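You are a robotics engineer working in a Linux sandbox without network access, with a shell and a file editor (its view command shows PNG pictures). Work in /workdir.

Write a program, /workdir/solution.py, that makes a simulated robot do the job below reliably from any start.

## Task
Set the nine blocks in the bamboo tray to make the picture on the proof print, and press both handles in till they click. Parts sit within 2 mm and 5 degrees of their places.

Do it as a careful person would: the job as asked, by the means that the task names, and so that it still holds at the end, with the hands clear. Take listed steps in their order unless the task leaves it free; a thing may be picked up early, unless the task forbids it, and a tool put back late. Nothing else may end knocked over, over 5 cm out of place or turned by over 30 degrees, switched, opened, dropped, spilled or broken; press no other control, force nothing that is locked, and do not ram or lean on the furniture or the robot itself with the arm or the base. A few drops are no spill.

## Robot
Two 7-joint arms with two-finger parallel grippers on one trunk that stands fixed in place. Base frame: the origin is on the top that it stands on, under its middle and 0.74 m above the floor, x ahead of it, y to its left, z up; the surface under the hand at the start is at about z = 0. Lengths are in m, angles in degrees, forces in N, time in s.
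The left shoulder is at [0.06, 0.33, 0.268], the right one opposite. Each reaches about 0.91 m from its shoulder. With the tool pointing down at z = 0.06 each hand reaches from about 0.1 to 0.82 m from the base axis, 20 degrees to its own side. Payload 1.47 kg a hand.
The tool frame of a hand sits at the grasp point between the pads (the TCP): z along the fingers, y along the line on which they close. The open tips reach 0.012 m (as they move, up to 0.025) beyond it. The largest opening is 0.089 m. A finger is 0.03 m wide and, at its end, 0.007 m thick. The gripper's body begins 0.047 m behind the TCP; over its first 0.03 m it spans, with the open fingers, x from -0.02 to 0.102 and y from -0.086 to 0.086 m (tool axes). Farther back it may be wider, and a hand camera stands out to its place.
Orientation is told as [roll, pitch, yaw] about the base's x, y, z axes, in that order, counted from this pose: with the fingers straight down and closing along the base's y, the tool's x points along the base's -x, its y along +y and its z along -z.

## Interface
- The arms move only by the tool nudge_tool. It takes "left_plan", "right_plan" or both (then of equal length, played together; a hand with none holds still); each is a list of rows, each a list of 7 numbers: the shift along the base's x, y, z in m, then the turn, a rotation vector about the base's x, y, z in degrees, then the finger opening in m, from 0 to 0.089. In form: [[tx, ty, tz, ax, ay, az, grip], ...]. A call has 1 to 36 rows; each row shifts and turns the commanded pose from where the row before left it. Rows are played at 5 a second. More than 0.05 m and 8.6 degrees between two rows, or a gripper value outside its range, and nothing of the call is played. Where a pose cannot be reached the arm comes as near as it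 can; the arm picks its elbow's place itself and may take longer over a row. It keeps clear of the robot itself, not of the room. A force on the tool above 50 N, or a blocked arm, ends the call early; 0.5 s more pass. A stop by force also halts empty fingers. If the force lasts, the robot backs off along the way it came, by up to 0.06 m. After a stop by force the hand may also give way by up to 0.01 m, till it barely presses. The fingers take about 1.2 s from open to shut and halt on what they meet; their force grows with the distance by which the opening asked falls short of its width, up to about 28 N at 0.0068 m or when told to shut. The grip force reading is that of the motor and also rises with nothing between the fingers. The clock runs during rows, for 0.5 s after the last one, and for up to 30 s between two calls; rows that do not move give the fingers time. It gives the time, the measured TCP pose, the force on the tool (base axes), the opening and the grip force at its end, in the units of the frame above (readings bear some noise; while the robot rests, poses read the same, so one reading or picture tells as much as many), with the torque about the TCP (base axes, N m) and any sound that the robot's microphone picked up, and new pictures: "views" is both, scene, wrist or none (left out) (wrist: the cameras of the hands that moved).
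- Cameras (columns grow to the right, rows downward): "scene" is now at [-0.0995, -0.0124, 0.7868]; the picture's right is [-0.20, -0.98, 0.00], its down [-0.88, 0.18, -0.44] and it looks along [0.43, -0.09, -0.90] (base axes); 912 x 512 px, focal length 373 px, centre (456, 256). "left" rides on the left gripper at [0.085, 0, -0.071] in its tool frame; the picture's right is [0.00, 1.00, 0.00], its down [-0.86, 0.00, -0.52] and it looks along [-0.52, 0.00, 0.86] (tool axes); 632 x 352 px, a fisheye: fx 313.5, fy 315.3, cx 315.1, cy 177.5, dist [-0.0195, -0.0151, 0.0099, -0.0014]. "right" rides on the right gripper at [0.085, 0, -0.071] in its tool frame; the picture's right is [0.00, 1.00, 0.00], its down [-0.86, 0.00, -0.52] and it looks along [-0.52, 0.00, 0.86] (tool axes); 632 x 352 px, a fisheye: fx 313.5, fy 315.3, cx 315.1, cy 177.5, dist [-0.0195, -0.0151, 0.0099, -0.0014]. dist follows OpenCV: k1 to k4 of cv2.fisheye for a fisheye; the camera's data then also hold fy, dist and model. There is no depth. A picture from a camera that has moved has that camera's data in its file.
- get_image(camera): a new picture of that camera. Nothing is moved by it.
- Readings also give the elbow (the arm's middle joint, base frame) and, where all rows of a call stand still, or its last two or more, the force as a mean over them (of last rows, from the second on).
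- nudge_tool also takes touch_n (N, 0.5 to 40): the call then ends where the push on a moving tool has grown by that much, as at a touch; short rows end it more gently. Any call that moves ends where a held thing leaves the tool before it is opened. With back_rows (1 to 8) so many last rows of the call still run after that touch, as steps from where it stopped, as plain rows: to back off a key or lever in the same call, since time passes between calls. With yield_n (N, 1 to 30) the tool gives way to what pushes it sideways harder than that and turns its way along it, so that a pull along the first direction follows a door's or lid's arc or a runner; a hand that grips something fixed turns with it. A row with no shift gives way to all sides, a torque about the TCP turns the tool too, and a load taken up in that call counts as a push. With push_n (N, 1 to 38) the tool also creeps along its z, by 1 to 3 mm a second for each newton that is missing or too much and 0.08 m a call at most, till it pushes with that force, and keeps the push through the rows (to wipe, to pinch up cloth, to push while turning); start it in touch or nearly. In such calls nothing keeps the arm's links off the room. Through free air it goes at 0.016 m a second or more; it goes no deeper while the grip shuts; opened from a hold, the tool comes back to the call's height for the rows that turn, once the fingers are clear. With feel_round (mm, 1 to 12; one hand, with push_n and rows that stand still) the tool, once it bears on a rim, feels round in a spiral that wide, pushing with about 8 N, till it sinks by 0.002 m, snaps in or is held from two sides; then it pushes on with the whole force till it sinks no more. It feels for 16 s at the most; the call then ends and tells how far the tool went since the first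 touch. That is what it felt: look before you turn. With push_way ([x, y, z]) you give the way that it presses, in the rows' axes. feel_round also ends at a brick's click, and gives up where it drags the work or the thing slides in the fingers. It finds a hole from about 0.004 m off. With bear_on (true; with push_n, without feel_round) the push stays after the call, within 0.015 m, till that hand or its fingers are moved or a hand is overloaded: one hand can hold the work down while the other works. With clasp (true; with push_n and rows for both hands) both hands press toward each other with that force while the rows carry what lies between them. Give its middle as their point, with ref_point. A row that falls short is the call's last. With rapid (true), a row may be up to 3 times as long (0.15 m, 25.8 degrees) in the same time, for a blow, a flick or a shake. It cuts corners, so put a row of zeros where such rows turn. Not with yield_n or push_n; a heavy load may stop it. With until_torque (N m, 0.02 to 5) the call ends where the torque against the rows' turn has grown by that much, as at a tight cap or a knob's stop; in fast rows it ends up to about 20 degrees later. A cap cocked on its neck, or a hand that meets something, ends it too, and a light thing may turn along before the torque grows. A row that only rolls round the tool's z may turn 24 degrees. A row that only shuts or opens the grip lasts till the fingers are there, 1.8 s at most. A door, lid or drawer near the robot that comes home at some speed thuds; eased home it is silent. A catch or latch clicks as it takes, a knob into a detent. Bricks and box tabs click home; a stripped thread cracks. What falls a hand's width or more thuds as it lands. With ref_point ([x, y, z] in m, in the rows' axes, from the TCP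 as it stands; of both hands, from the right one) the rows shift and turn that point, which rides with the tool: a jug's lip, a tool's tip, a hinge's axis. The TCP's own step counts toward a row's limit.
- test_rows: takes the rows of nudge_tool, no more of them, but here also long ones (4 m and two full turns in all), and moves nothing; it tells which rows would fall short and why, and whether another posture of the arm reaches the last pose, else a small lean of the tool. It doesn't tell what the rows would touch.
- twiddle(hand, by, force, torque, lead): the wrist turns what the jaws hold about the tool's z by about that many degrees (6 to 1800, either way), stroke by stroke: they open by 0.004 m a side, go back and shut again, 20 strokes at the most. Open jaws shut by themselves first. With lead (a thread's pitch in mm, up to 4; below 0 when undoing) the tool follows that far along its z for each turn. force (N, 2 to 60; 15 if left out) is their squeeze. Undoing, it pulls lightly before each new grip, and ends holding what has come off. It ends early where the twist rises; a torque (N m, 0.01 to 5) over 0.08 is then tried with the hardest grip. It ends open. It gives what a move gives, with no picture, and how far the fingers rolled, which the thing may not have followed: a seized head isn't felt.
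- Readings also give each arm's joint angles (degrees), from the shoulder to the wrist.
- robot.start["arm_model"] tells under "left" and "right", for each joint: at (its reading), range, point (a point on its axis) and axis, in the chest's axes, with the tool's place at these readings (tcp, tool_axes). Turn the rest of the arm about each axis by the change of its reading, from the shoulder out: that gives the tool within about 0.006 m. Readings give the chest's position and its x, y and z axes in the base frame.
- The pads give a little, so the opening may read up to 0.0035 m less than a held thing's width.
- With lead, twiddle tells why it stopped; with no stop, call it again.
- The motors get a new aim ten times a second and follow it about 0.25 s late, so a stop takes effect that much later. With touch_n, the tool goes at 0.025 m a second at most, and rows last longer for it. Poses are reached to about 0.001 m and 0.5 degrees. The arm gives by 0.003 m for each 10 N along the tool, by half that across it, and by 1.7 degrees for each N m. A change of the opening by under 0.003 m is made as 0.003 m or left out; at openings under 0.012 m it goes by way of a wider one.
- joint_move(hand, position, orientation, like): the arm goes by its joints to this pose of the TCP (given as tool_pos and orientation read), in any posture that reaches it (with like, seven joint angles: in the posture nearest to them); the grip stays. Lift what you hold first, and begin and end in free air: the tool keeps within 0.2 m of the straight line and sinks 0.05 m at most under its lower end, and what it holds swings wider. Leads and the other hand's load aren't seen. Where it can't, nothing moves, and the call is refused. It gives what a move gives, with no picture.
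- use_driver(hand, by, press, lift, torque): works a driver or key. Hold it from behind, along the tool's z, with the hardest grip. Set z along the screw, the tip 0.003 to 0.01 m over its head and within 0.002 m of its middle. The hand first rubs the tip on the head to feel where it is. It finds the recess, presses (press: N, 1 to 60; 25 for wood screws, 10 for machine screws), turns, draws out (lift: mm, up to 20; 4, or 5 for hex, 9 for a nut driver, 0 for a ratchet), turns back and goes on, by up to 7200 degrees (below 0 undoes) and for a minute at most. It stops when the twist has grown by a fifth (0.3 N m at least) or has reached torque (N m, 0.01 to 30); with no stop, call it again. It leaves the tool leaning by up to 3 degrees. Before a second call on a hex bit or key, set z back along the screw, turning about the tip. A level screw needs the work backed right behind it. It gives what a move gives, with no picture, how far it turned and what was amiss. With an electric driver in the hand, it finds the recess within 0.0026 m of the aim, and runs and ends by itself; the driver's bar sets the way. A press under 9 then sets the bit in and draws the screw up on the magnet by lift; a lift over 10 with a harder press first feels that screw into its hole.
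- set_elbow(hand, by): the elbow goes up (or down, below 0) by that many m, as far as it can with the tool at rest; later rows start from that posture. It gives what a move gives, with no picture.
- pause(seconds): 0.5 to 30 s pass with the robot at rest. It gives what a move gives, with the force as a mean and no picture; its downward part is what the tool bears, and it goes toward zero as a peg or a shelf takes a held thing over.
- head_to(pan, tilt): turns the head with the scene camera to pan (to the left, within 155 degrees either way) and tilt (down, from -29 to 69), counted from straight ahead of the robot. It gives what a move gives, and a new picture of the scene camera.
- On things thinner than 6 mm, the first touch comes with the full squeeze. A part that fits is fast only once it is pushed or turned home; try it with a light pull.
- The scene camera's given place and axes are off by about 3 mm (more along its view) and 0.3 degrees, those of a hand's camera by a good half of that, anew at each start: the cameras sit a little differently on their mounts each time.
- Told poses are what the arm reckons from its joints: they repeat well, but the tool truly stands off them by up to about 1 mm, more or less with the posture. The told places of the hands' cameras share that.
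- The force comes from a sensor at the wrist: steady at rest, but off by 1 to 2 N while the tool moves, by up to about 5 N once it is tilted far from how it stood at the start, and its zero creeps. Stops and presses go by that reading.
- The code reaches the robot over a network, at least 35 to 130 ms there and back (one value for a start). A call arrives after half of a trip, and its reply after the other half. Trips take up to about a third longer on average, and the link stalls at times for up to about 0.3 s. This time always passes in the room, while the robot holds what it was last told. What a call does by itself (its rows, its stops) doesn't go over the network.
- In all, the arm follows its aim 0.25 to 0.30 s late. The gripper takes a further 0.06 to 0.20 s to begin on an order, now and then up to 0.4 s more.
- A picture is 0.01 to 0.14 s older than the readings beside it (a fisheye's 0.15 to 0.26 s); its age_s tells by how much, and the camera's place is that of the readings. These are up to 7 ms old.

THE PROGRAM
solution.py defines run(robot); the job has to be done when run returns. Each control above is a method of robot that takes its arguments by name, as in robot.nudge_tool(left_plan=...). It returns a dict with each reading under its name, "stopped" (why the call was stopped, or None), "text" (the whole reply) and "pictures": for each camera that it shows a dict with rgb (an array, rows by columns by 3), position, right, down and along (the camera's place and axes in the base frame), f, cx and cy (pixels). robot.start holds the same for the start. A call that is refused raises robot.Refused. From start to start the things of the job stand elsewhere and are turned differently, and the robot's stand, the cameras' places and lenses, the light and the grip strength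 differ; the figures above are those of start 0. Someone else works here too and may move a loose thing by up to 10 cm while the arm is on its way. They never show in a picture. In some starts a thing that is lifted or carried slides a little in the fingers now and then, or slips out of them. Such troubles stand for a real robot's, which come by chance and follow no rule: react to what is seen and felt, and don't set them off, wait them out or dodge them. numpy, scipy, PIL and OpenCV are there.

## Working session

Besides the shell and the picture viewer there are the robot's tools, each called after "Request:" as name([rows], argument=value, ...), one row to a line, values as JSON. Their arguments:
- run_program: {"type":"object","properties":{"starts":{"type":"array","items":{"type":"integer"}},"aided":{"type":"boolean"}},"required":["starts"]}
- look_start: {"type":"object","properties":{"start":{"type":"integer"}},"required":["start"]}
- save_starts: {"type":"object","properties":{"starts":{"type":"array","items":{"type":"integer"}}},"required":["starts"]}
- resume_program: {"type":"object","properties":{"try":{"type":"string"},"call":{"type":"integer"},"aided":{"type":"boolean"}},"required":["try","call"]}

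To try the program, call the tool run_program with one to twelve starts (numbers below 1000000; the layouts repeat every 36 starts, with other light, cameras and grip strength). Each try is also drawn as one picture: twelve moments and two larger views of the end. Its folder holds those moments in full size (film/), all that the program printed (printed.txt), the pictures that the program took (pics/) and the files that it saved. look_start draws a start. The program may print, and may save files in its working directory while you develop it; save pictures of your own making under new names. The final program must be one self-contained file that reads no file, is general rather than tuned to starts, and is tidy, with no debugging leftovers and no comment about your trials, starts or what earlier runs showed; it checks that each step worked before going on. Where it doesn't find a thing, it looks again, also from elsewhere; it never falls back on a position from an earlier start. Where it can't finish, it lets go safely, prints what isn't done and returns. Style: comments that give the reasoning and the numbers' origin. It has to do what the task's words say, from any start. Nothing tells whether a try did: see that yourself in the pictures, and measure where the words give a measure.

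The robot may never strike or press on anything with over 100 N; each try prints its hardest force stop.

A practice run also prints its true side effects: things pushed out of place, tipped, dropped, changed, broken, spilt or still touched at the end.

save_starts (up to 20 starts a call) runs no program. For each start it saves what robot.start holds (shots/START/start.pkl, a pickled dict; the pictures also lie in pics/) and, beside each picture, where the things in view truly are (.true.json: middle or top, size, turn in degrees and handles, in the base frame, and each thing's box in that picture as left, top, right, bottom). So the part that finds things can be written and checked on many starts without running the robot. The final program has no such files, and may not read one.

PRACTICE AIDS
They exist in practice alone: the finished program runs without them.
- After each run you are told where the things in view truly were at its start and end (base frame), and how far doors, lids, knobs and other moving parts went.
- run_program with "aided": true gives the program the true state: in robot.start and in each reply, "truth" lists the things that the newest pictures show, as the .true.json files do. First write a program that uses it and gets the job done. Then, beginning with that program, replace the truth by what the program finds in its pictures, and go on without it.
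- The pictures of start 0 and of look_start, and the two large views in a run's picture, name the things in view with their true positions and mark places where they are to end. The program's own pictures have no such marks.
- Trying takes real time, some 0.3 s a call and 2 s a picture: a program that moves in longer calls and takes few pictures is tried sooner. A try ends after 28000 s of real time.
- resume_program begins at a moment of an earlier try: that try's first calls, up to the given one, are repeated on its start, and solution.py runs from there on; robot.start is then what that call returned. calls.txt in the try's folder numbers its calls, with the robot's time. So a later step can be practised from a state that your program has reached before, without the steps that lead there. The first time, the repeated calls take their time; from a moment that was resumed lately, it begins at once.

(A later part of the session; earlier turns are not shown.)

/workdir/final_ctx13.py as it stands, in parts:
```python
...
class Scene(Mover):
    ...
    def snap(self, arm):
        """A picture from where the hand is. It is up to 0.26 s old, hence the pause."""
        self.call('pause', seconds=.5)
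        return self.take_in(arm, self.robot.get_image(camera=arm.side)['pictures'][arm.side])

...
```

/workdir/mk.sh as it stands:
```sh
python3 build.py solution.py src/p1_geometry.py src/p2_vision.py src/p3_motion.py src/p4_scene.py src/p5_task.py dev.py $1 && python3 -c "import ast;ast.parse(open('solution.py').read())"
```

View /workdir/runs/052_start194/film.png

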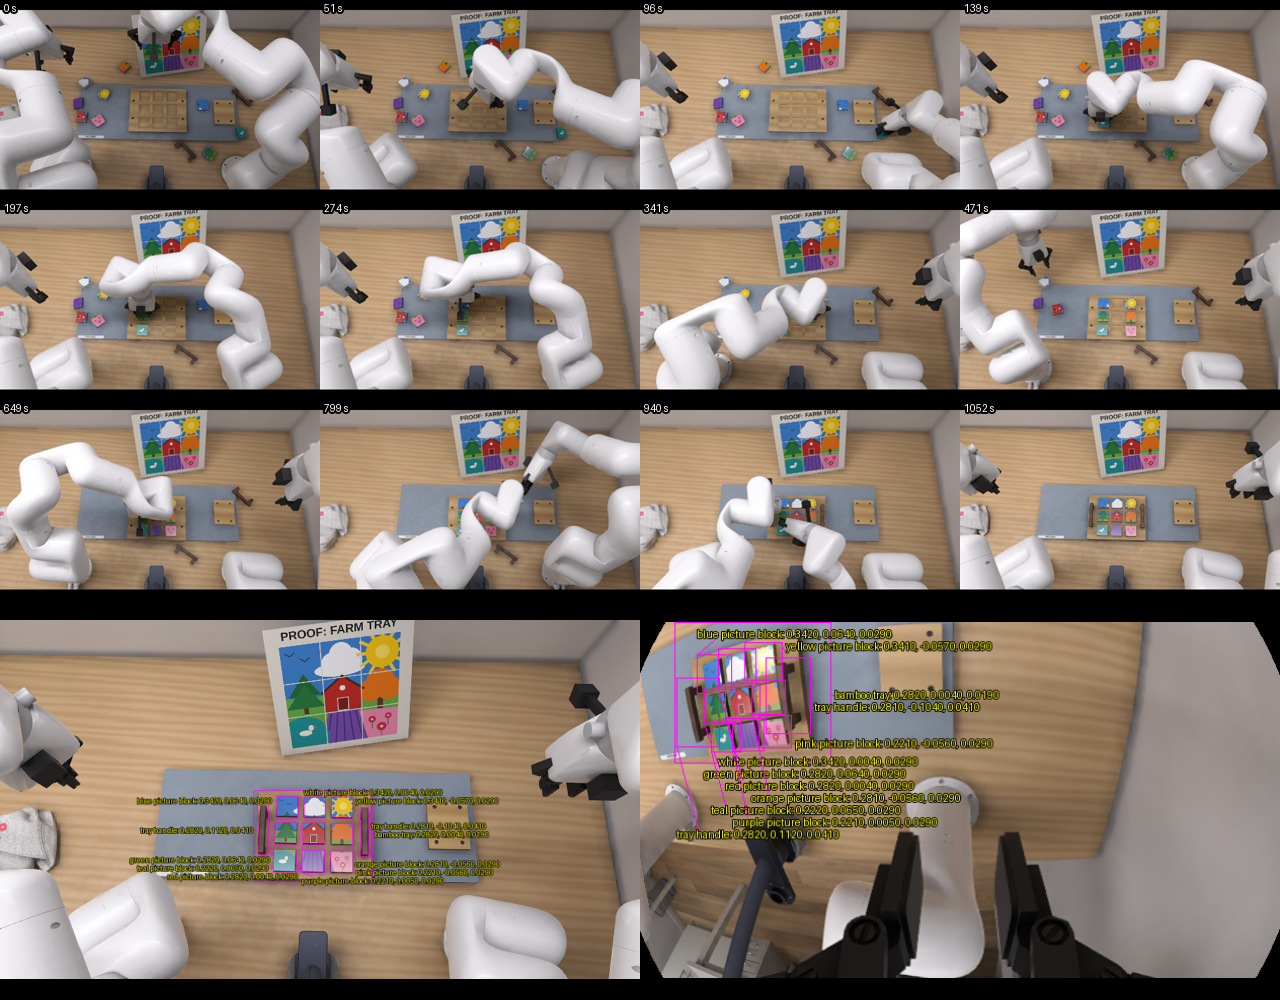

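```bash
cd /workdir; cat src/p3_motion.py
```

```text
# ------------------------------------------------------------------------------------------
# Moving the arms
# ------------------------------------------------------------------------------------------
CEILING_OF_PARTS = .068      # a handle that is seated in the tray, the tallest part, ends at 0.064
CRUISE = .085                # the lowest point of hand and load at the ends of a long move
ARM_GAP, FINGER_GAP = .010, .0015      # kept round the ball outlines, and at the tips in a grasp
JOINT_WEIGHTS = np.array([1, 1, .7, .7, .4, .4, .3])     # about how far each joint moves things


def cost_of(option):
    """Options are tuples that begin with their cost. All costs count in weighted degrees of joint
    motion: each risk is priced at the detour that is worth making to avoid it."""
    return option[0]


def ways(a, b, loaded):
    """The cost of going from each of the postures a to each of b. To bend the wrist the other
    way tips the hand by some 45 degrees, from where a load that slips falls badly."""
    a, b = np.atleast_2d(a, b)
    flips = a[:, 5:6] * b[:, 5] < 0
    return cdist(a * JOINT_WEIGHTS, b * JOINT_WEIGHTS) + (350 if loaded else 40) * flips


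class Trouble(Exception):
    """A step didn't work out; the caller looks again and tries anew."""


class Slip(Exception):
    """The load has left the fingers, so whatever was being done with it is over."""


class Arm(Kinematics):
    def __init__(self, side, start):
        super().__init__(side, start)
        self.side, self.outward = side, np.sign(self.shoulder[1])
        self.opening, self.load = OPEN, None         # the opening asked, and the part held
        self.read(start)
        self.aim = self.tool                         # the commanded pose
        self.waypoints = np.vstack([self.spread_postures((.1, -.2), (.5, .55), 500),
                                    self.spread_postures((-.08, .12), (.12, .22), 80)])
        self.trail = self.q[None]                    # the last route: a way out of a tight place

    def read(self, reply):
        angles = Rotation.from_euler('xyz', reply[self.side + '_orientation'], degrees=True)
        self.tool = pose(reply[self.side + '_tool_pos'], angles.as_matrix() @ DOWN)
        self.q = np.array(reply[self.side + '_joint angles'])
        self.width = reply[self.side + '_grip_width']
        self.force = np.array(reply[self.side + '_ft_force'])
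        if self.load:
            self.load.pose = self.tool @ self.load.in_hand

    def unload(self):
        part, self.load = self.load, None
        part.in_hand, part.blur = None, np.inf
        return part

    def spread_postures(self, low, high, count):
        """Postures to route through, with the hand pointing about down over a stretch of table:
        the work area, or the gap between the mast and the arm's own column."""
        rng, found = np.random.default_rng(0), []
        while len(found) < count:
            place = rng.uniform((*low, .12), (*high, rng.choice((.16, .42)))) * (1, self.outward, 1)
            q = self.solve(varied(flat(*place, rng.uniform(0, 360)) @ pose(R=DOWN),
                                  np.r_[0, 0, 0, rng.normal(0, .15, 3)]), 12)
            q = q[self.slack(q) > 10]
            found += list(rng.permutation(q)[:2])
        return np.array(found)

    def hand_balls(self, width=None):
        """Gripper and load in the tool's frame; with a width, the bare gripper at that opening."""
        balls = [BODY_BALLS, finger_balls(self.width if width is None else width)]
        if self.load and width is None:
            balls.append(moved_balls(self.load.in_hand, self.load.outline))
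        return np.vstack(balls)

    def solids(self, spare=0.):
        """The whole arm as an obstacle, its links made thicker by spare."""
        links, hand = self.arm_balls(self.q)[0][0] + (0, 0, 0, spare), self.hand_balls()
        return Solids(moved_boxes(self.tool, finger_boxes(self.width)),
                      np.vstack([links, moved_balls(self.tool, hand[hand[:, 3] > 0])]))

    def own_gap(self, links, hand):
        """Distance of the wrist and the hand from this arm's own column and upper arm."""
        outer = np.concatenate([links[:, -len(LINK_BALLS[-1]):], hand[:, hand[0, :, 3] > 0]], 1)
        upper = links[:, :len(LINK_BALLS[0]) + len(LINK_BALLS[1])]
        between = np.linalg.norm(outer[:, :, None, :3] - upper[:, None, :, :3], axis=-1)
        return np.minimum((between - outer[:, :, None, 3] - upper[:, None, :, 3]).min((1, 2)),
                          Solids(balls=self.column_balls()).gap(np.concatenate([outer, hand], 1)))

    def links_gap(self, links, hand, solids):
        """How far the links keep from the solids, from the arm itself and over all the parts."""
        over_parts = bottom(links) - CEILING_OF_PARTS
        return np.min([solids.gap(links), self.own_gap(links, hand), over_parts], 0)

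    def strain(self, q):
        """A cost for postures that joint_move may refuse or alter: the elbow folded up, stuck
        out to either side, or low."""
        elbow = self.links(q)[2][:, :3, 3] - self.shoulder
        return (6 * np.maximum(q[:, 3] - 150, 0) + 1500 * np.maximum(np.abs(elbow[:, 1]) - .18, 0)
                + .6 * np.maximum(np.abs(q[:, 1]) - 50, 0) ** 2)

    def postures(self, T, solids, hand):
        """The postures that reach T with the links clear, and how awkward each one is."""
        q = self.solve(T, 4)
        q = q[self.slack(q) > 5]
        if not len(q):
            return q, np.zeros(0)
        hands = np.broadcast_to(moved_balls(T, hand), (len(q), *hand.shape))
        gap = self.links_gap(self.arm_balls(q)[0], hands, solids)
        # The controller shifts the elbow a little during rows: so room to spare counts, and
        # so does distance from the joint limits, a stretched elbow and a straight wrist.
        room = np.min([self.slack(q), q[:, 3] - 20, np.abs(q[:, 5]) - 10], 0)
        cost = 3 * np.maximum(25 - room, 0) + 2000 * np.maximum(.05 - gap, 0) + self.strain(q)
        return q[gap > ARM_GAP], cost[gap > ARM_GAP]

    def approach(self, poses, solids, hand):
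        """Like postures, for the first pose, if the arm can go on from it to the others."""
        q, cost = self.postures(poses[-1], solids, hand)
        for T in poses[-2::-1]:
            if not len(q):
                break
            before, own = self.postures(T, solids, hand)
            jump = cdist(before, q, 'chebyshev')
            onward = np.where(jump < 25, cost, np.inf).min(1, initial=np.inf)
            q, cost = before[onward < np.inf], np.maximum(own, onward)[onward < np.inf]
        return q, cost

    def effort(self, q, cost):
        """The cost of the best of some postures, with the way there."""
        return np.min(cost + ways(self.q, q, self.load), initial=np.inf)

    def room_and_fall(self, q, solids):
        """For each posture: the room that is left over the gaps to be kept, and how far a load
        would fall. Behind the robot's feet it would miss the table."""
        links, tool = self.arm_balls(q)
        hand = moved_balls(tool, self.hand_balls())
        gap = np.minimum(self.links_gap(links, hand, solids), solids.gap(hand))
        fall = bottom(hand) + TABLE_HEIGHT * (tool[:, 0, 3] < -.09)
        return np.minimum(gap - ARM_GAP, bottom(hand) - CEILING_OF_PARTS), fall * bool(self.load)

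    def route(self, goals, cost, solids):
        """Postures from here to the best goal, joined by clear straight lines in joint space.
        Lines are checked only once they lie on the shortest route."""
        best = np.argsort(cost + ways(self.q, goals, self.load)[0])
        best = best[np.unique(np.round(goals[best] / 25), axis=0, return_index=True)[1]]
        nodes = np.vstack([self.q, goals[best], self.trail, self.waypoints])
        ends = np.arange(1, 1 + len(best))
        room, fall = self.room_and_fall(nodes, solids)
        # Each stop costs a little, and more so where a load that slips would fall far.
        toll = 10 + self.strain(nodes) / 2 + 600 * np.maximum(fall - .12, 0)
        direct = ways(nodes, nodes, self.load)
        length = direct + toll[:, None]
        length[:, 1 + len(best):][:, room[1 + len(best):] < 0] = np.inf
        clear = set()
        for _ in range(300):
            far, before = dijkstra(length, indices=0, return_predecessors=True)
            path = [ends[np.argmin(far[ends] + cost[best])]]
            if far[path[0]] == np.inf:
                break
            while path[0]:
                path.insert(0, before[path[0]])
            unchecked = [pair for pair in zip(path, path[1:]) if pair not in clear]
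            for a, b in unchecked:
                steps = int(np.abs((nodes[b] - nodes[a]) * JOINT_WEIGHTS).sum() / 2.5) + 2
                line = np.linspace(nodes[a], nodes[b], steps)
                room_on_line, fall_on_line = self.room_and_fall(line, solids)
                # An end that is already tight may be left, or reached, by a line no tighter.
                if room_on_line.min() < min(0, room[a], room[b]) - .001:
                    length[a, b] = np.inf
                    # Lines that pass close by the same posture are likely blocked as well.
                    via = ways(line[room_on_line.argmin()], nodes, self.load)
                    length += 30 * (via + via.T < direct + 3)
                    break
                clear.add((a, b))
                if (higher := fall_on_line.max() - max(fall[a], fall[b])) > .06:
                    length[a, b] += 200 + 1500 * higher
                    break
            else:
                self.trail = nodes[path]
                return self.trail
        raise Trouble(f'no clear way for the {self.side} arm')


class Mover:
    """The robot's calls, with the readings kept."""

    def __init__(self, robot):
        self.robot = robot
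        self.arms = self.left, self.right = Arm('left', robot.start), Arm('right', robot.start)
        self.clicked, self.time = False, 0.

    def other(self, arm):
        return self.right if arm is self.left else self.left

    def call(self, control, **arguments):
        try:
            reply = getattr(self.robot, control)(**arguments)
        except self.robot.Refused as refusal:
            raise Trouble(f'{control} was refused: {refusal}') from None
        for arm in self.arms:
            arm.read(reply)
            # Rows count from the commanded pose; after a stop that is no longer where they led.
            off, turned = apart(arm.aim, arm.tool)
            if reply['stopped'] or off > .003 or turned > 2:
                arm.aim = arm.tool
        self.time = reply['time']
        self.clicked |= bool(re.search('heard:.*(snap|click)', reply['text']))
        lost = 'held thing left' in str(reply['stopped'])
        for arm in self.arms:
            # The pads give by 3.5 mm at most, so an opening 5 mm short has nothing in it.
            if arm.load and (lost or arm.width < arm.load.width - .005):
                part = arm.unload()
                part.missing = True
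                raise Slip(f'the {part.name} slipped out of the fingers')
        return reply

    def swing(self, arm, route):
        """Follow a route. joint_move picks its own way, so it is given short pieces, and none
        that tips a load by the 30 degrees that it refuses."""
        for a, b in zip(route, route[1:]):
            pointing = arm.links(np.linspace(a, b, 21))[-1][:, :3, 2]
            tipping = 20 * np.degrees(np.linalg.norm(np.diff(pointing, axis=0), axis=1).max())
            pieces = max(np.abs((b - a) * JOINT_WEIGHTS).max() / 35, tipping / 26 * bool(arm.load))
            stops = np.linspace(a, b, int(pieces) + 2)
            for since, q in zip(stops, stops[1:]):
                if stopped := self.turn_joints(arm, since, q)['stopped']:
                    self.turn_joints(arm, arm.q, since)     # away from what it met, as it came
                    raise Trouble(f'the {arm.side} arm was stopped on its way: {stopped}')
                T = arm.links(q)[-1][0]
                off, turned = apart(arm.tool, T)
                if off > .005 or turned > 3 or np.abs(arm.q - q).max() > 30:
                    raise Trouble(f'the {arm.side} arm did not come out as planned')
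                arm.aim = T

    def turn_joints(self, arm, since, q):
        """From one posture to the next. Where joint_move refuses that, it is played as rows."""
        path = arm.links(np.linspace(since, q, 31)[1:])[-1]
        angles = Rotation.from_matrix(path[-1, :3, :3] @ DOWN).as_euler('xyz', degrees=True)
        try:
            return self.call('joint_move', hand=arm.side, position=path[-1, :3, 3].tolist(),
                             orientation=angles.tolist(), like=q.tolist())
        except Trouble:
            return self.play(arm, path)

    def play(self, arm, poses, **options):
        """One row to each of the poses. Rows are played to 0.1 mm, so they are rounded here,
        and each makes up for the rounding of the one before."""
        rows = []
        for T in poses:
            d = difference(arm.aim, T)
            shift, spin = np.round(d[:3], 4), np.round(np.degrees(d[3:]), 1)
            arm.aim = varied(arm.aim, np.r_[shift, np.radians(spin)])
            rows.append([*shift.tolist(), *spin.tolist(), arm.opening])
        return self.call('nudge_tool', **{arm.side + '_plan': rows}, **options)

    def line(self, arm, T, step=.02, opening=None, **options):
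        """Move the tool straight to T, in rows of about that step, of which a call takes 36."""
        arm.opening = arm.opening if opening is None else opening
        way, turned = apart(arm.aim, T)
        shares = np.linspace(0, 1, min(int(max(way / step, turned / 6)), 35) + 2)[1:]
        poses = [varied(arm.aim, share * difference(arm.aim, T)) for share in shares]
        return self.play(arm, poses, **options)

    def grip(self, arm, opening):
        return self.line(arm, arm.aim, opening=opening)

    def steer(self, arm, T, step=.02, **options):
        """Like line, but make up for how far the tool stands off its aim, some 0.5 mm. That
        stays the same for as long as the joints keep turning the same way."""
        return self.line(arm, varied(T, difference(arm.tool, arm.aim)), step, **options)
```

```bash
cd /workdir; awk '$2>85 && $2<200' runs/052_start194/calls.txt | tr '\n' ';' | sed 's/nudge_tool/n/g; s/joint_move/J/g; s/get_image/IMG/g; s/ s / /g'; echo; cat sheet.py | head -30; ls runs/052_start194/pics | grep png | head -40 | tr '\n' ' '
```

```text
35 86.0 n;36 87.1 pause;37 87.2 IMG;38 89.3 n;39 90.5 pause;40 90.6 IMG;41 91.8 n;42 94.1 n;43 95.5 n;44 96.8 n;45 98.9 n;46 101.5 J;47 103.1 J;48 105.3 J;49 106.4 pause;50 106.5 IMG;51 110.2 n;52 111.3 n;53 112.1 n;54 113.0 n;55 114.7 n;56 115.8 pause;57 116.0 IMG;58 117.2 n;59 118.1 n;60 119.0 n;61 119.8 n;62 121.6 n;63 122.7 pause;64 122.9 IMG;65 124.2 n;66 125.0 n;67 126.0 n;68 126.9 n;69 128.6 n;70 129.7 pause;71 129.8 IMG;72 131.1 n;73 132.0 n;74 132.8 n;75 133.7 n;76 136.1 n;77 137.2 n;78 138.8 n;79 139.9 pause;80 140.1 IMG;81 141.8 n;82 146.1 J;83 152.8 n;84 154.9 J;85 156.5 J;86 158.0 J;87 160.4 J;88 162.7 J;89 165.0 J;90 165.9 n;91 167.0 pause;92 167.1 IMG;93 169.2 n;94 170.3 pause;95 170.4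 IMG;96 171.8 n;97 174.0 n;98 175.7 n;99 177.2 n;100 179.0 n;101 181.8 J;102 184.0 J;103 185.5 J;104 187.0 J;105 188.4 J;106 189.9 J;107 191.0 pause;108 191.1 IMG;109 197.1 n;110 198.2 n;111 199.0 n;112 199.9 n;
import sys, cv2, numpy as np, glob
d, out, cols, scale = sys.argv[1], sys.argv[2], int(sys.argv[3]), float(sys.argv[4])
ims = []
for n in sys.argv[5:]:
    f = glob.glob(f'{d}/pics/{int(n):03d}_*.png')[0]
    im = cv2.resize(cv2.imread(f), None, fx=scale, fy=scale); cv2.putText(im, f.split('/')[-1], (5, 15), 0, .5, (0, 255, 255), 1); ims.append(im)
while len(ims) % cols: ims.append(0 * ims[0])
cv2.imwrite(out, np.vstack([np.hstack(ims[i:i + cols]) for i in range(0, len(ims), cols)]))
000_left.png 000_right.png 000_scene.png 009_right.png 014_right.png 018_right.png 023_right.png 027_right.png 033_left.png 037_left.png 041_left.png 047_right.png 051_right.png 063_right.png 071_right.png 079_right.png 087_right.png 098_right.png 114_right.png 117_right.png 132_right.png 140_right.png 150_right.png 158_right.png 161_right.png 171_right.png 179_right.png 186_right.png 194_right.png 204_right.png 215_left.png 218_left.png 229_left.png 236_left.png 244_left.png 251_left.png 261_left.png 267_left.png 270_left.png 280_left.png 
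```

```bash
cd /workdir; python3 sheet.py runs/052_start194 tmp/s194.png 3 0.8 47 51 63 71 79 87 98 114 117 132 140 150; cat runs/052_start194/pics/063_right.json | head -40
```

```text
{"position": [0.3596, 0.0551, 0.1672], "right": [-0.0013, -1.0, 0.0048], "down": [-0.7332, 0.0042, 0.68], "along": [-0.68, -0.0027, -0.7332], "f": 313.5, "cx": 315.1, "cy": 177.5, "fy": 315.3, "dist": [-0.0195, -0.0151, 0.0099, -0.0014], "model": "fisheye", "age_s": 0.171}
```

View /workdir/tmp/s194.png

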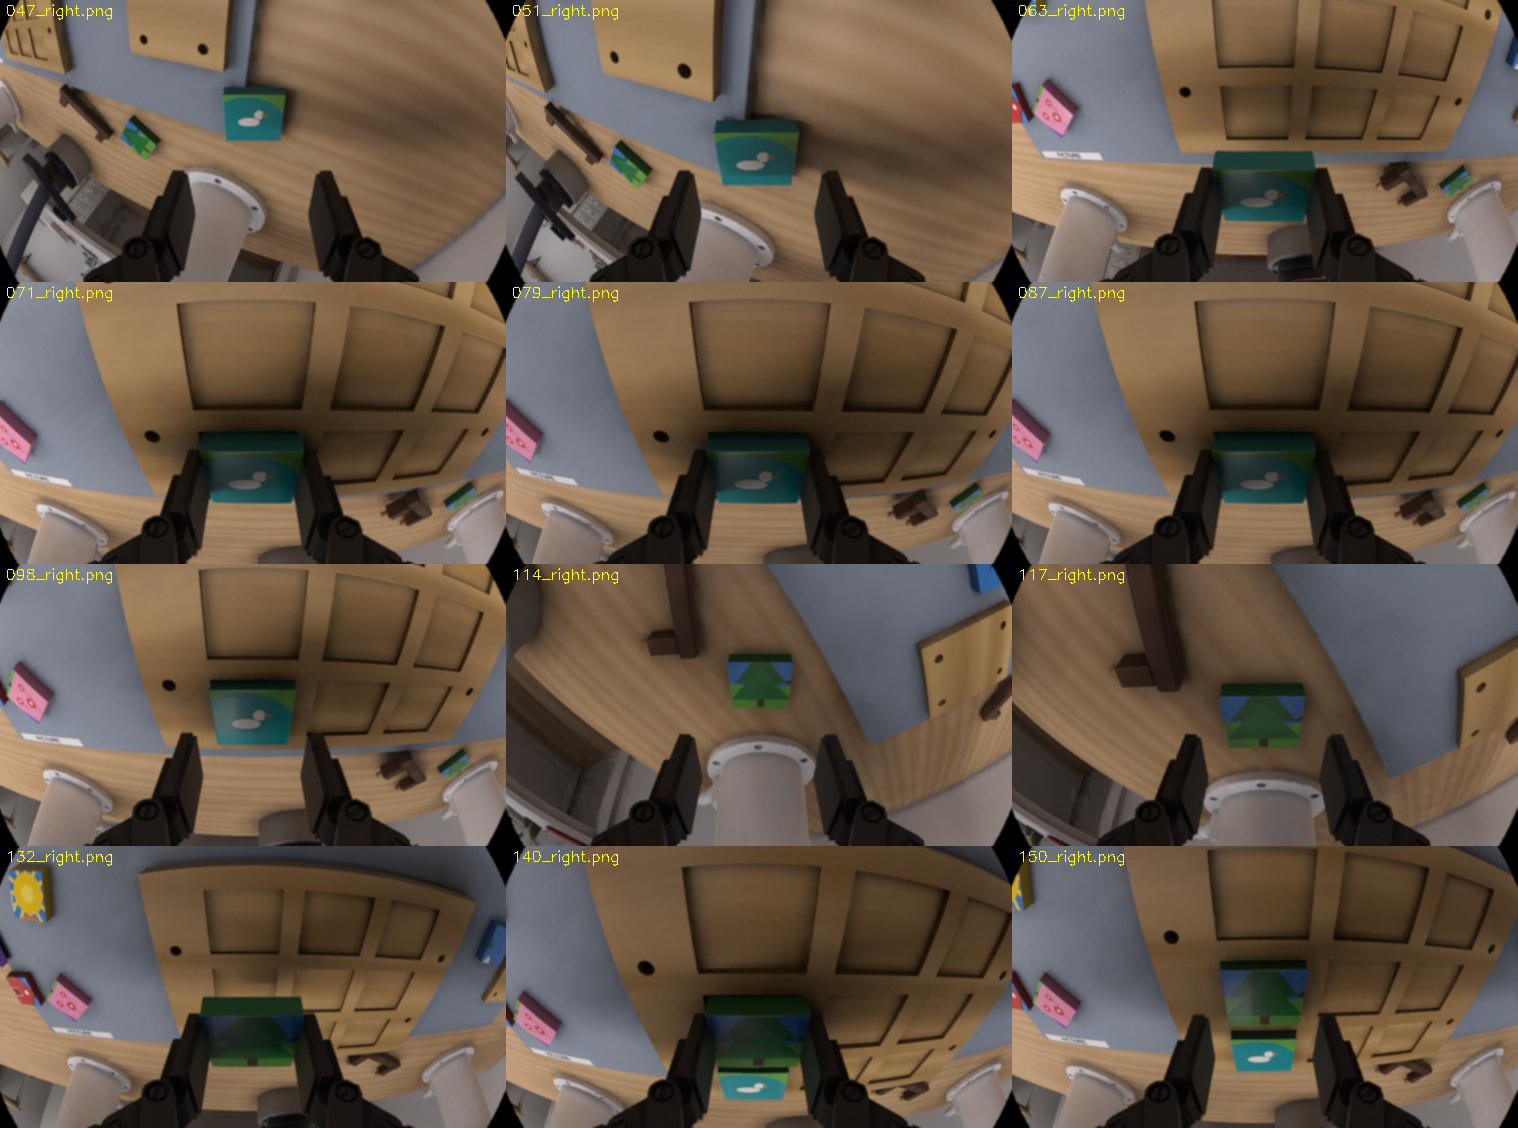

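```bash
cd /workdir; sh mk.sh exp0.py; cat exp0.py | head; tail -5 solution.py
```

```text
_run = run
TIME_LIMIT = 2200
def run(robot):
    t0 = time.time(); _run(Spy(robot))
    c = collections.Counter(re.sub(r'block in row \d, column \d', 'block', re.sub(r'handle \d', 'handle', t)).replace('the ', '')[:30] for t in S.get('tr', []))
    log('END views', S['k'], 'real %.0f' % (time.time() - t0), dict(c))
TIME_LIMIT = 2200
def run(robot):
    t0 = time.time(); _run(Spy(robot))
    c = collections.Counter(re.sub(r'block in row \d, column \d', 'block', re.sub(r'handle \d', 'handle', t)).replace('the ', '')[:30] for t in S.get('tr', []))
    log('END views', S['k'], 'real %.0f' % (time.time() - t0), dict(c))
```

Request:
run_program(starts=[194,195,190], aided=true)

```text
start 194: the program ran to its end; ended at 1078 s after 704 calls; force stops 0; side effects: none; picture: runs/053_start194/film.png
truly, at the start (base frame, m): bamboo tray middle [0.315, 0.0, 0.019], turned -90.0 degrees; blue picture block middle [0.342, -0.198, 0.017], turned -180.0 degrees; white picture block middle [0.44, 0.338, 0.016], turned -133.0 degrees; yellow picture block middle [0.386, 0.243, 0.017], turned -108.0 degrees; green picture block middle [0.132, -0.219, 0.006], turned -34.0 degrees; red picture block middle [0.278, 0.332, 0.017], turned 177.0 degrees; orange picture block middle [0.529, 0.164, 0.006], turned 53.0 degrees; teal picture block middle [0.22, -0.36, 0.014], turned -84.0 degrees; purple picture block middle [0.342, 0.355, 0.015], turned 97.0 degrees; pink picture block middle [0.263, 0.258, 0.017], turned -53.0 degrees; tray handle middle [0.139, -0.113, 0.013], turned -146.0 degrees; tray handle middle [0.39, -0.383, 0.013], turned -90.0 degrees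; proof print middle [0.593, -0.049, 0.133], turned -80.0 degrees; picture work board middle [0.31, 0.0, 0.011], turned -90.0 degrees
truly, at the end (base frame, m): bamboo tray middle [0.315, 0.0, 0.019], turned -90.0 degrees; blue picture block middle [0.375, 0.06, 0.029], turned -90.0 degrees; white picture block middle [0.375, 0.0, 0.029], turned -90.0 degrees; yellow picture block middle [0.376, -0.06, 0.029], turned -90.0 degrees; green picture block middle [0.315, 0.06, 0.029], turned -90.0 degrees; red picture block middle [0.315, 0.001, 0.029], turned -90.0 degrees; orange picture block middle [0.315, -0.06, 0.029], turned -90.0 degrees; teal picture block middle [0.255, 0.06, 0.029], turned -90.0 degrees; purple picture block middle [0.255, -0.001, 0.029], turned -90.0 degrees; pink picture block middle [0.255, -0.06, 0.029], turned -90.0 degrees; tray handle middle [0.315, -0.108, 0.041], turned -90.0 degrees; tray handle middle [0.315, 0.108, 0.041], turned -90.0 degrees
Done: the nine blocks make the picture, and both handles have clicked home.

start 195: the program ran to its end; ended at 1096 s after 736 calls; force stops 0; side effects: none; picture: runs/053_start195/film.png
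truly, at the start (base frame, m): bamboo tray middle [0.277, -0.026, 0.019], turned -1.0 degrees; blue picture block middle [0.431, -0.261, 0.006], turned 55.0 degrees; white picture block middle [0.232, 0.279, 0.017], turned -99.0 degrees; yellow picture block middle [0.477, 0.214, 0.006], turned 166.0 degrees; green picture block middle [0.161, -0.239, 0.017], turned 139.0 degrees; red picture block middle [0.388, 0.274, 0.017], turned 147.0 degrees; orange picture block middle [0.187, 0.187, 0.017], turned 41.0 degrees; teal picture block middle [0.286, -0.203, 0.017], turned 97.0 degrees; purple picture block middle [0.313, 0.283, 0.017], turned 167.0 degrees; pink picture block middle [0.349, 0.152, 0.017], turned 148.0 degrees; tray handle middle [0.288, -0.323, 0.035], turned 9.0 degrees; tray handle middle [0.156, -0.17, 0.018], turned 179.0 degrees; proof print middle [0.602, 0.001, 0.133], turned -87.0 degrees; picture work board middle [0.281, -0.042, 0.011], turned -95.0 degrees; white printed t-shirt middle [0.236, 0.665, 0.024], its own corners (two of the hem, then the upper outer ends) [[0.229, 0.695, 0.001], [0.217, 0.673, 0.001], [0.26, 0.616, 0.001], [0.156, 0.681, 0.007]], the middle of its top edge [0.297, 0.666, 0.01], 23% lying open
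truly, at the end (base frame, m): bamboo tray middle [0.277, -0.026, 0.019], turned -1.0 degrees; blue picture block middle [0.218, 0.035, 0.029], turned -1.0 degrees; white picture block middle [0.278, 0.034, 0.029], turned -1.0 degrees; yellow picture block middle [0.339, 0.033, 0.029], turned -1.0 degrees; green picture block middle [0.217, -0.025, 0.029], turned -1.0 degrees; red picture block middle [0.277, -0.026, 0.029], turned -1.0 degrees; orange picture block middle [0.337, -0.028, 0.029], turned -1.0 degrees; teal picture block middle [0.216, -0.085, 0.029], turned -1.0 degrees; purple picture block middle [0.276, -0.086, 0.029], turned -1.0 degrees; pink picture block middle [0.336, -0.087, 0.029], turned -1.0 degrees; tray handle middle [0.169, -0.024, 0.041], turned -1.0 degrees; tray handle middle [0.385, -0.028, 0.041], turned 179.0 degrees
Done: the nine blocks make the picture, and both handles have clicked home.

start 190: the program ran to its end; ended at 994 s after 624 calls; force stops 0; side effects: none; picture: runs/053_start190/film.png
truly, at the start (base frame, m): bamboo tray middle [0.346, -0.037, 0.019], turned -90.0 degrees; blue picture block middle [0.447, -0.223, 0.017], turned 175.0 degrees; white picture block middle [0.339, 0.26, 0.017], turned 111.0 degrees; yellow picture block middle [0.416, 0.184, 0.017], turned 104.0 degrees; green picture block middle [0.259, -0.318, 0.017], turned -96.0 degrees; red picture block middle [0.446, 0.306, 0.017], turned 18.0 degrees; orange picture block middle [0.051, 0.162, 0.006], turned -77.0 degrees; teal picture block middle [0.194, -0.186, 0.012], turned 68.0 degrees; purple picture block middle [0.152, 0.211, 0.006], turned 142.0 degrees; pink picture block middle [0.341, 0.168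, 0.017], turned -172.0 degrees; tray handle middle [0.203, -0.311, 0.013], turned -180.0 degrees; tray handle middle [0.307, -0.437, 0.007], turned -42.0 degrees; proof print middle [0.594, 0.021, 0.133], turned -95.0 degrees; picture work board middle [0.341, -0.037, 0.011], turned -90.0 degrees
truly, at the end (base frame, m): bamboo tray middle [0.347, -0.037, 0.019], turned -90.0 degrees; blue picture block middle [0.406, 0.023, 0.029], turned -90.0 degrees; white picture block middle [0.407, -0.038, 0.029], turned -89.0 degrees; yellow picture block middle [0.407, -0.097, 0.029], turned -90.0 degrees; green picture block middle [0.347, 0.023, 0.029], turned -90.0 degrees; red picture block middle [0.346, -0.037, 0.029], turned -90.0 degrees; orange picture block middle [0.347, -0.097, 0.029], turned -90.0 degrees; teal picture block middle [0.287, 0.023, 0.029], turned -90.0 degrees; purple picture block middle [0.287, -0.037, 0.029], turned -90.0 degrees; pink picture block middle [0.286, -0.097, 0.029], turned -90.0 degrees; tray handle middle [0.347, -0.145, 0.041], turned 90.0 degrees; tray handle middle [0.346, 0.071, 0.041], turned -90.0 degrees
Done: the nine blocks make the picture, and both handles have clicked home.
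```

```bash
cd /workdir; cat > solution.py <<'EOF'
def run(robot):
    s = robot.start
    print(s['time'], s['stopped'], s['right_tool_pos'], s['right_orientation'], s['right_joint angles'], s['right_ft_force'], s['right_elbow'])
    print([(t['name'][:6], t['centre']) for t in s.get('truth') or [] if 'bamboo' in t['name']])
    import numpy as np, cv2
    r = robot.get_image(camera='scene')
    print([(t['name'][:6], t['centre']) for t in r.get('truth') or [] if 'bamboo' in t['name']])
EOF
sed -n '/^ *1[3-9][0-9]\./p' runs/053_start194/log.txt | cut -c1-260 | head -30
```

```text
 130.8   REFUSED 74 right it found no way there; from [-0.7, -36.0, 44.7, 157.1, -121.3, -22.6, 111.6] like [ -31.  -30.   72.  152. -151.  -56.  138.]
 130.8   TROUBLE joint_move was refused: it found no way there; nothing moved
 140.5 view 15 call 78 right eye [ 0.201 -0.118  0.155] 0.4s
 143.9 view 16 call 81 right eye [ 0.194 -0.128  0.108] 0.3s
 143.9   close_on right green (0.1324 -0.2187 0.0063 y-33.8 t0.7) err 0.4 0.3 0.3 yaw 0.2 tilt 0 cost 96 yaw -0 lean 12 at [0.    0.005 0.024] open 0.060
 164.1 view 17 call 92 right eye [0.417 0.059 0.165] 0.4s
 164.1   in hand change [-0.7  0.5  1.5 -0.   0.4  0.1] err -0.1 -0.3 -1.3 yaw -0.2 tilt 1 tray (0.3144 -0.0005 0.0259 y-90.1 t0.3)
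 171.5   touch z 0.0576 off [-0.5  0.4  0.5 -0.1 -0.3  0.5] F [-0.7  0.5  0.1] True
 172.6 view 18 call 99 right eye [0.417 0.057 0.108] 0.4s
 172.6   in hand change [ 0.2  0.  -0.8 -0.  -0.5  0.1] err 0.4 0.1 -0.2 yaw -0.1 tilt 1 tray (0.3145 -0.0007 0.0261 y-90.1 t0.2)
 172.6   OFF [ 1.   2.3 -0.2  0.2 -0.2  0.1]
 179.2   touch z 0.0540 off [-0.2  0.5 -3.4 -0.3 -0.2 -0. ] F [-1.  0.  1.] True
 182.4   SEAT green err -0.4 -0.7 -1.1 yaw -0.1 tilt 0
 183.5 view 19 call 108 right eye [0.418 0.06  0.135] 0.4s
 185.3 == PICK blue
 192.6 view 20 call 114 right eye [ 0.261 -0.206  0.179] 0.3s
 195.8 view 21 call 117 right eye [ 0.256 -0.198  0.138] 0.5s
 195.8   close_on right blue (0.3410 -0.1982 0.0173 y-179.9 t0.5) err -1.0 -0.2 0.3 yaw 0.1 tilt 0 cost 0 yaw -90 lean 0 at [0.    0.    0.022] open 0.060
```

Request:
resume_program(try="052_start194", call=83, aided=true)

```text
start 194: the program ran to its end; ended at 153 s after 1 calls; force stops 0; side effects: none; picture: runs/054_start194/film.png
truly, at the start (base frame, m): bamboo tray middle [0.315, 0.0, 0.019], turned -90.0 degrees; blue picture block middle [0.342, -0.198, 0.017], turned -180.0 degrees; white picture block middle [0.44, 0.338, 0.016], turned -133.0 degrees; yellow picture block middle [0.386, 0.243, 0.017], turned -108.0 degrees; green picture block middle [0.132, -0.219, 0.006], turned -34.0 degrees; red picture block middle [0.278, 0.332, 0.017], turned 177.0 degrees; orange picture block middle [0.529, 0.164, 0.006], turned 53.0 degrees; teal picture block middle [0.22, -0.36, 0.014], turned -84.0 degrees; purple picture block middle [0.342, 0.355, 0.015], turned 97.0 degrees; pink picture block middle [0.263, 0.258, 0.017], turned -53.0 degrees; tray handle middle [0.139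, -0.113, 0.013], turned -146.0 degrees; tray handle middle [0.39, -0.383, 0.013], turned -90.0 degrees; proof print middle [0.593, -0.049, 0.133], turned -80.0 degrees; picture work board middle [0.31, 0.0, 0.011], turned -90.0 degrees
truly, at the end (base frame, m): bamboo tray middle [0.315, 0.0, 0.019], turned -90.0 degrees; blue picture block middle [0.342, -0.198, 0.017], turned -180.0 degrees; white picture block middle [0.44, 0.338, 0.016], turned -133.0 degrees; yellow picture block middle [0.386, 0.243, 0.017], turned -108.0 degrees; green picture block middle [0.132, -0.219, 0.006], turned -34.0 degrees; red picture block middle [0.278, 0.332, 0.017], turned 177.0 degrees; orange picture block middle [0.529, 0.164, 0.006], turned 53.0 degrees; teal picture block middle [0.255, 0.06, 0.029], turned -90.0 degrees; purple picture block middle [0.342, 0.356, 0.015], turned 97.0 degrees; pink picture block middle [0.263, 0.258, 0.017], turned -53.0 degrees; tray handle middle [0.139, -0.113, 0.013], turned -146.0 degrees; tray handle middle [0.39, -0.383, 0.013], turned -90.0 degrees; picture work board middle [0.31, 0.0, 0.011], turned -90.0 degrees
152.7 None [0.1439, -0.1991, 0.1078] [-0.2, -13.2, -123.7] [86.5, -55.8, -34.5, 173.0, -26.0, 73.7, 23.4] [-1.0, 0.8, -0.2] [0.076, -0.5501, 0.4679]
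[('bamboo', [0.315, 0.0, 0.019])]
[('bamboo', [0.315, 0.0, 0.019])]
```

Request:
resume_program(try="052_start194", call=89, aided=true)

```text
start 194: the program ran to its end; ended at 166 s after 1 calls; force stops 0; side effects: none; picture: runs/055_start194/film.png
truly, at the start (base frame, m): bamboo tray middle [0.315, 0.0, 0.019], turned -90.0 degrees; blue picture block middle [0.342, -0.198, 0.017], turned -180.0 degrees; white picture block middle [0.44, 0.338, 0.016], turned -133.0 degrees; yellow picture block middle [0.386, 0.243, 0.017], turned -108.0 degrees; green picture block middle [0.132, -0.219, 0.006], turned -34.0 degrees; red picture block middle [0.278, 0.332, 0.017], turned 177.0 degrees; orange picture block middle [0.529, 0.164, 0.006], turned 53.0 degrees; teal picture block middle [0.22, -0.36, 0.014], turned -84.0 degrees; purple picture block middle [0.342, 0.355, 0.015], turned 97.0 degrees; pink picture block middle [0.263, 0.258, 0.017], turned -53.0 degrees; tray handle middle [0.139, -0.113, 0.013], turned -146.0 degrees; tray handle middle [0.39, -0.383, 0.013], turned -90.0 degrees; proof print middle [0.593, -0.049, 0.133], turned -80.0 degrees; picture work board middle [0.31, 0.0, 0.011], turned -90.0 degrees
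truly, at the end (base frame, m): bamboo tray middle [0.282, -0.001, 0.019], turned -93.0 degrees; blue picture block middle [0.342, -0.198, 0.017], turned -180.0 degrees; white picture block middle [0.44, 0.338, 0.016], turned -133.0 degrees; yellow picture block middle [0.386, 0.243, 0.017], turned -108.0 degrees; green picture block middle [0.132, -0.219, 0.006], turned -34.0 degrees; red picture block middle [0.278, 0.332, 0.017], turned 177.0 degrees; orange picture block middle [0.529, 0.164, 0.006], turned 53.0 degrees; teal picture block middle [0.225, 0.062, 0.029], turned -93.0 degrees; purple picture block middle [0.342, 0.356, 0.015], turned 96.0 degrees; pink picture block middle [0.263, 0.258, 0.017], turned -53.0 degrees; tray handle middle [0.117, -0.123, 0.007], turned -30.0 degrees; tray handle middle [0.39, -0.384, 0.013], turned -90.0 degrees; picture work board middle [0.31, 0.0, 0.011], turned -90.0 degrees
166.2 None [0.144, -0.1995, 0.1083] [0.0, -13.3, -123.9] [148.8, -41.0, -71.5, 154.2, 143.1, -60.9, -125.2] [-0.5, 0.2, 0.2] [0.239, -0.3801, 0.4999]
[('bamboo', [0.282, -0.001, 0.019])]
[('bamboo', [0.282, -0.001, 0.019])]
```

Request:
resume_program(try="052_start194", call=87, aided=true)

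```text
start 194: the program ran to its end; ended at 162 s after 1 calls; force stops 0; side effects: none; picture: runs/056_start194/film.png
truly, at the start (base frame, m): bamboo tray middle [0.315, 0.0, 0.019], turned -90.0 degrees; blue picture block middle [0.342, -0.198, 0.017], turned -180.0 degrees; white picture block middle [0.44, 0.338, 0.016], turned -133.0 degrees; yellow picture block middle [0.386, 0.243, 0.017], turned -108.0 degrees; green picture block middle [0.132, -0.219, 0.006], turned -34.0 degrees; red picture block middle [0.278, 0.332, 0.017], turned 177.0 degrees; orange picture block middle [0.529, 0.164, 0.006], turned 53.0 degrees; teal picture block middle [0.22, -0.36, 0.014], turned -84.0 degrees; purple picture block middle [0.342, 0.355, 0.015], turned 97.0 degrees; pink picture block middle [0.263, 0.258, 0.017], turned -53.0 degrees; tray handle middle [0.139, -0.113, 0.013], turned -146.0 degrees; tray handle middle [0.39, -0.383, 0.013], turned -90.0 degrees; proof print middle [0.593, -0.049, 0.133], turned -80.0 degrees; picture work board middle [0.31, 0.0, 0.011], turned -90.0 degrees
truly, at the end (base frame, m): bamboo tray middle [0.282, -0.001, 0.019], turned -93.0 degrees; blue picture block middle [0.342, -0.198, 0.017], turned -180.0 degrees; white picture block middle [0.44, 0.338, 0.016], turned -133.0 degrees; yellow picture block middle [0.386, 0.243, 0.017], turned -108.0 degrees; green picture block middle [0.132, -0.219, 0.006], turned -34.0 degrees; red picture block middle [0.278, 0.332, 0.017], turned 177.0 degrees; orange picture block middle [0.529, 0.164, 0.006], turned 53.0 degrees; teal picture block middle [0.225, 0.062, 0.029], turned -93.0 degrees; purple picture block middle [0.342, 0.356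, 0.015], turned 96.0 degrees; pink picture block middle [0.263, 0.258, 0.017], turned -53.0 degrees; tray handle middle [0.117, -0.123, 0.007], turned -30.0 degrees; tray handle middle [0.39, -0.384, 0.013], turned -90.0 degrees; picture work board middle [0.31, 0.0, 0.011], turned -90.0 degrees; proof print middle [0.593, -0.049, 0.133], turned -80.0 degrees
161.8 None [0.2255, 0.0688, 0.173] [-32.5, 29.4, -138.3] [119.3, -30.3, -60.9, 162.0, 4.0, -1.3, -0.8] [0.6, -0.2, 1.7] [0.162, -0.4171, 0.5339]
[('bamboo', [0.282, -0.001, 0.019])]
[('bamboo', [0.282, -0.001, 0.019])]
```

Request:
resume_program(try="052_start194", call=86, aided=true)

```text
start 194: the program ran to its end; ended at 160 s after 1 calls; force stops 0; side effects: none; picture: runs/057_start194/film.png
truly, at the start (base frame, m): bamboo tray middle [0.315, 0.0, 0.019], turned -90.0 degrees; blue picture block middle [0.342, -0.198, 0.017], turned -180.0 degrees; white picture block middle [0.44, 0.338, 0.016], turned -133.0 degrees; yellow picture block middle [0.386, 0.243, 0.017], turned -108.0 degrees; green picture block middle [0.132, -0.219, 0.006], turned -34.0 degrees; red picture block middle [0.278, 0.332, 0.017], turned 177.0 degrees; orange picture block middle [0.529, 0.164, 0.006], turned 53.0 degrees; teal picture block middle [0.22, -0.36, 0.014], turned -84.0 degrees; purple picture block middle [0.342, 0.355, 0.015], turned 97.0 degrees; pink picture block middle [0.263, 0.258, 0.017], turned -53.0 degrees; tray handle middle [0.139, -0.113, 0.013], turned -146.0 degrees; tray handle middle [0.39, -0.383, 0.013], turned -90.0 degrees; proof print middle [0.593, -0.049, 0.133], turned -80.0 degrees; picture work board middle [0.31, 0.0, 0.011], turned -90.0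 degrees
truly, at the end (base frame, m): bamboo tray middle [0.282, -0.001, 0.019], turned -93.0 degrees; blue picture block middle [0.342, -0.198, 0.017], turned -180.0 degrees; white picture block middle [0.44, 0.338, 0.016], turned -133.0 degrees; yellow picture block middle [0.386, 0.243, 0.017], turned -108.0 degrees; green picture block middle [0.132, -0.219, 0.006], turned -34.0 degrees; red picture block middle [0.278, 0.332, 0.017], turned 177.0 degrees; orange picture block middle [0.529, 0.164, 0.006], turned 53.0 degrees; teal picture block middle [0.225, 0.062, 0.029], turned -93.0 degrees; purple picture block middle [0.342, 0.356, 0.015], turned 96.0 degrees; pink picture block middle [0.263, 0.258, 0.017], turned -53.0 degrees; tray handle middle [0.117, -0.123, 0.007], turned -30.0 degrees; tray handle middle [0.39, -0.384, 0.013], turned -90.0 degrees; picture work board middle [0.31, 0.0, 0.011], turned -90.0 degrees; proof print middle [0.593, -0.049, 0.133], turned -80.0 degrees
159.3 None [0.2308, -0.0682, 0.066] [4.5, 15.2, -132.6] [104.5, -25.2, -55.4, 166.3, -65.9, 28.1, 61.7] [0.9, 0.4, 0.4] [0.126, -0.4141, 0.5459]
[('bamboo', [0.282, -0.001, 0.019])]
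[('bamboo', [0.282, -0.001, 0.019])]
```

Request:
resume_program(try="052_start194", call=88, aided=true)

```text
start 194: the program ran to its end; ended at 164 s after 1 calls; force stops 0; side effects: none; picture: runs/058_start194/film.png
truly, at the start (base frame, m): bamboo tray middle [0.315, 0.0, 0.019], turned -90.0 degrees; blue picture block middle [0.342, -0.198, 0.017], turned -180.0 degrees; white picture block middle [0.44, 0.338, 0.016], turned -133.0 degrees; yellow picture block middle [0.386, 0.243, 0.017], turned -108.0 degrees; green picture block middle [0.132, -0.219, 0.006], turned -34.0 degrees; red picture block middle [0.278, 0.332, 0.017], turned 177.0 degrees; orange picture block middle [0.529, 0.164, 0.006], turned 53.0 degrees; teal picture block middle [0.22, -0.36, 0.014], turned -84.0 degrees; purple picture block middle [0.342, 0.355, 0.015], turned 97.0 degrees; pink picture block middle [0.263, 0.258, 0.017], turned -53.0 degrees; tray handle middle [0.139, -0.113, 0.013], turned -146.0 degrees; tray handle middle [0.39, -0.383, 0.013], turned -90.0 degrees; proof print middle [0.593, -0.049, 0.133], turned -80.0 degrees; picture work board middle [0.31, 0.0, 0.011], turned -90.0 degrees
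truly, at the end (base frame, m): bamboo tray middle [0.282, -0.001, 0.019], turned -93.0 degrees; blue picture block middle [0.342, -0.198, 0.017], turned -180.0 degrees; white picture block middle [0.44, 0.338, 0.016], turned -133.0 degrees; yellow picture block middle [0.386, 0.243, 0.017], turned -108.0 degrees; green picture block middle [0.132, -0.219, 0.006], turned -34.0 degrees; red picture block middle [0.278, 0.332, 0.017], turned 177.0 degrees; orange picture block middle [0.529, 0.164, 0.006], turned 53.0 degrees; teal picture block middle [0.225, 0.062, 0.029], turned -93.0 degrees; purple picture block middle [0.342, 0.356, 0.015], turned 96.0 degrees; pink picture block middle [0.263, 0.258, 0.017], turned -53.0 degrees; tray handle middle [0.117, -0.123, 0.007], turned -30.0 degrees; tray handle middle [0.39, -0.384, 0.013], turned -90.0 degrees; picture work board middle [0.31, 0.0, 0.011], turned -90.0 degrees; proof print middle [0.593, -0.049, 0.133], turned -80.0 degrees
163.9 None [0.3125, -0.0019, 0.1448] [-19.0, 36.4, -147.4] [128.6, -30.4, -62.3, 159.3, 71.0, -25.9, -58.3] [1.9, 0.3, 0.8] [0.176, -0.4001, 0.5329]
[('bamboo', [0.282, -0.001, 0.019])]
[('bamboo', [0.282, -0.001, 0.019])]
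```

Request:
resume_program(try="052_start194", call=85, aided=true)

```text
start 194: the program ran to its end; ended at 157 s after 1 calls; force stops 0; side effects: pic frame is still touched; picture: runs/059_start194/film.png
truly, at the start (base frame, m): bamboo tray middle [0.315, 0.0, 0.019], turned -90.0 degrees; blue picture block middle [0.342, -0.198, 0.017], turned -180.0 degrees; white picture block middle [0.44, 0.338, 0.016], turned -133.0 degrees; yellow picture block middle [0.386, 0.243, 0.017], turned -108.0 degrees; green picture block middle [0.132, -0.219, 0.006], turned -34.0 degrees; red picture block middle [0.278, 0.332, 0.017], turned 177.0 degrees; orange picture block middle [0.529, 0.164, 0.006], turned 53.0 degrees; teal picture block middle [0.22, -0.36, 0.014], turned -84.0 degrees; purple picture block middle [0.342, 0.355, 0.015], turned 97.0 degrees; pink picture block middle [0.263, 0.258, 0.017], turned -53.0 degrees; tray handle middle [0.139, -0.113, 0.013], turned -146.0 degrees; tray handle middle [0.39, -0.383, 0.013], turned -90.0 degrees; proof print middle [0.593, -0.049, 0.133], turned -80.0 degrees; picture work board middle [0.31, 0.0, 0.011], turned -90.0 degrees
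truly, at the end (base frame, m): bamboo tray middle [0.262, -0.007, 0.019], turned -92.0 degrees; blue picture block middle [0.341, -0.198, 0.017], turned -180.0 degrees; white picture block middle [0.44, 0.338, 0.016], turned -133.0 degrees; yellow picture block middle [0.386, 0.243, 0.017], turned -108.0 degrees; green picture block middle [0.132, -0.219, 0.006], turned -34.0 degrees; red picture block middle [0.278, 0.332, 0.017], turned 177.0 degrees; orange picture block middle [0.529, 0.164, 0.006], turned 53.0 degrees; teal picture block middle [0.204, 0.055, 0.029], turned -92.0 degrees; purple picture block middle [0.341, 0.355, 0.015], turned 96.0 degrees; pink picture block middle [0.263, 0.258, 0.017], turned -53.0 degrees; tray handle middle [0.117, -0.123, 0.007], turned -30.0 degrees; tray handle middle [0.39, -0.384, 0.013], turned -90.0 degrees; picture work board middle [0.309, 0.0, 0.011], turned -90.0 degrees; proof print middle [0.593, -0.049, 0.133], turned -80.0 degrees
157.1 None [0.1772, -0.0425, 0.0429] [-8.7, 17.8, -125.4] [117.1, 1.1, -71.4, 158.2, -111.9, -13.3, 104.0] [0.8, -1.9, 8.4] [0.094, -0.2871, 0.5609]
[('bamboo', [0.262, -0.007, 0.019])]
[('bamboo', [0.262, -0.007, 0.019])]
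```

Request:
resume_program(try="052_start194", call=84, aided=true)

```text
start 194: the program ran to its end; ended at 155 s after 1 calls; force stops 0; side effects: none; picture: runs/060_start194/film.png
truly, at the start (base frame, m): bamboo tray middle [0.315, 0.0, 0.019], turned -90.0 degrees; blue picture block middle [0.342, -0.198, 0.017], turned -180.0 degrees; white picture block middle [0.44, 0.338, 0.016], turned -133.0 degrees; yellow picture block middle [0.386, 0.243, 0.017], turned -108.0 degrees; green picture block middle [0.132, -0.219, 0.006], turned -34.0 degrees; red picture block middle [0.278, 0.332, 0.017], turned 177.0 degrees; orange picture block middle [0.529, 0.164, 0.006], turned 53.0 degrees; teal picture block middle [0.22, -0.36, 0.014], turned -84.0 degrees; purple picture block middle [0.342, 0.355, 0.015], turned 97.0 degrees; pink picture block middle [0.263, 0.258, 0.017], turned -53.0 degrees; tray handle middle [0.139, -0.113, 0.013], turned -146.0 degrees; tray handle middle [0.39, -0.383, 0.013], turned -90.0 degrees; proof print middle [0.593, -0.049, 0.133], turned -80.0 degrees; picture work board middle [0.31, 0.0, 0.011], turned -90.0 degrees
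truly, at the end (base frame, m): bamboo tray middle [0.315, 0.0, 0.019], turned -90.0 degrees; blue picture block middle [0.342, -0.198, 0.017], turned -180.0 degrees; white picture block middle [0.44, 0.338, 0.016], turned -133.0 degrees; yellow picture block middle [0.386, 0.243, 0.017], turned -108.0 degrees; green picture block middle [0.132, -0.219, 0.006], turned -34.0 degrees; red picture block middle [0.278, 0.332, 0.017], turned 177.0 degrees; orange picture block middle [0.529, 0.164, 0.006], turned 53.0 degrees; teal picture block middle [0.255, 0.06, 0.029], turned -90.0 degrees; purple picture block middle [0.342, 0.356, 0.015], turned 97.0 degrees; pink picture block middle [0.263, 0.258, 0.017], turned -53.0 degrees; tray handle middle [0.139, -0.113, 0.013], turned -146.0 degrees; tray handle middle [0.39, -0.383, 0.013], turned -90.0 degrees; picture work board middle [0.31, 0.0, 0.011], turned -90.0 degrees; proof print middle [0.593, -0.049, 0.133], turned -80.0 degrees
154.7 None [0.231, -0.0684, 0.0659] [4.6, 14.9, -132.8] [104.5, -25.0, -55.2, 166.2, -65.0, 28.2, 61.2] [0.9, 0.2, 0.6] [0.126, -0.4131, 0.5459]
[('bamboo', [0.315, 0.0, 0.019])]
[('bamboo', [0.315, 0.0, 0.019])]
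```

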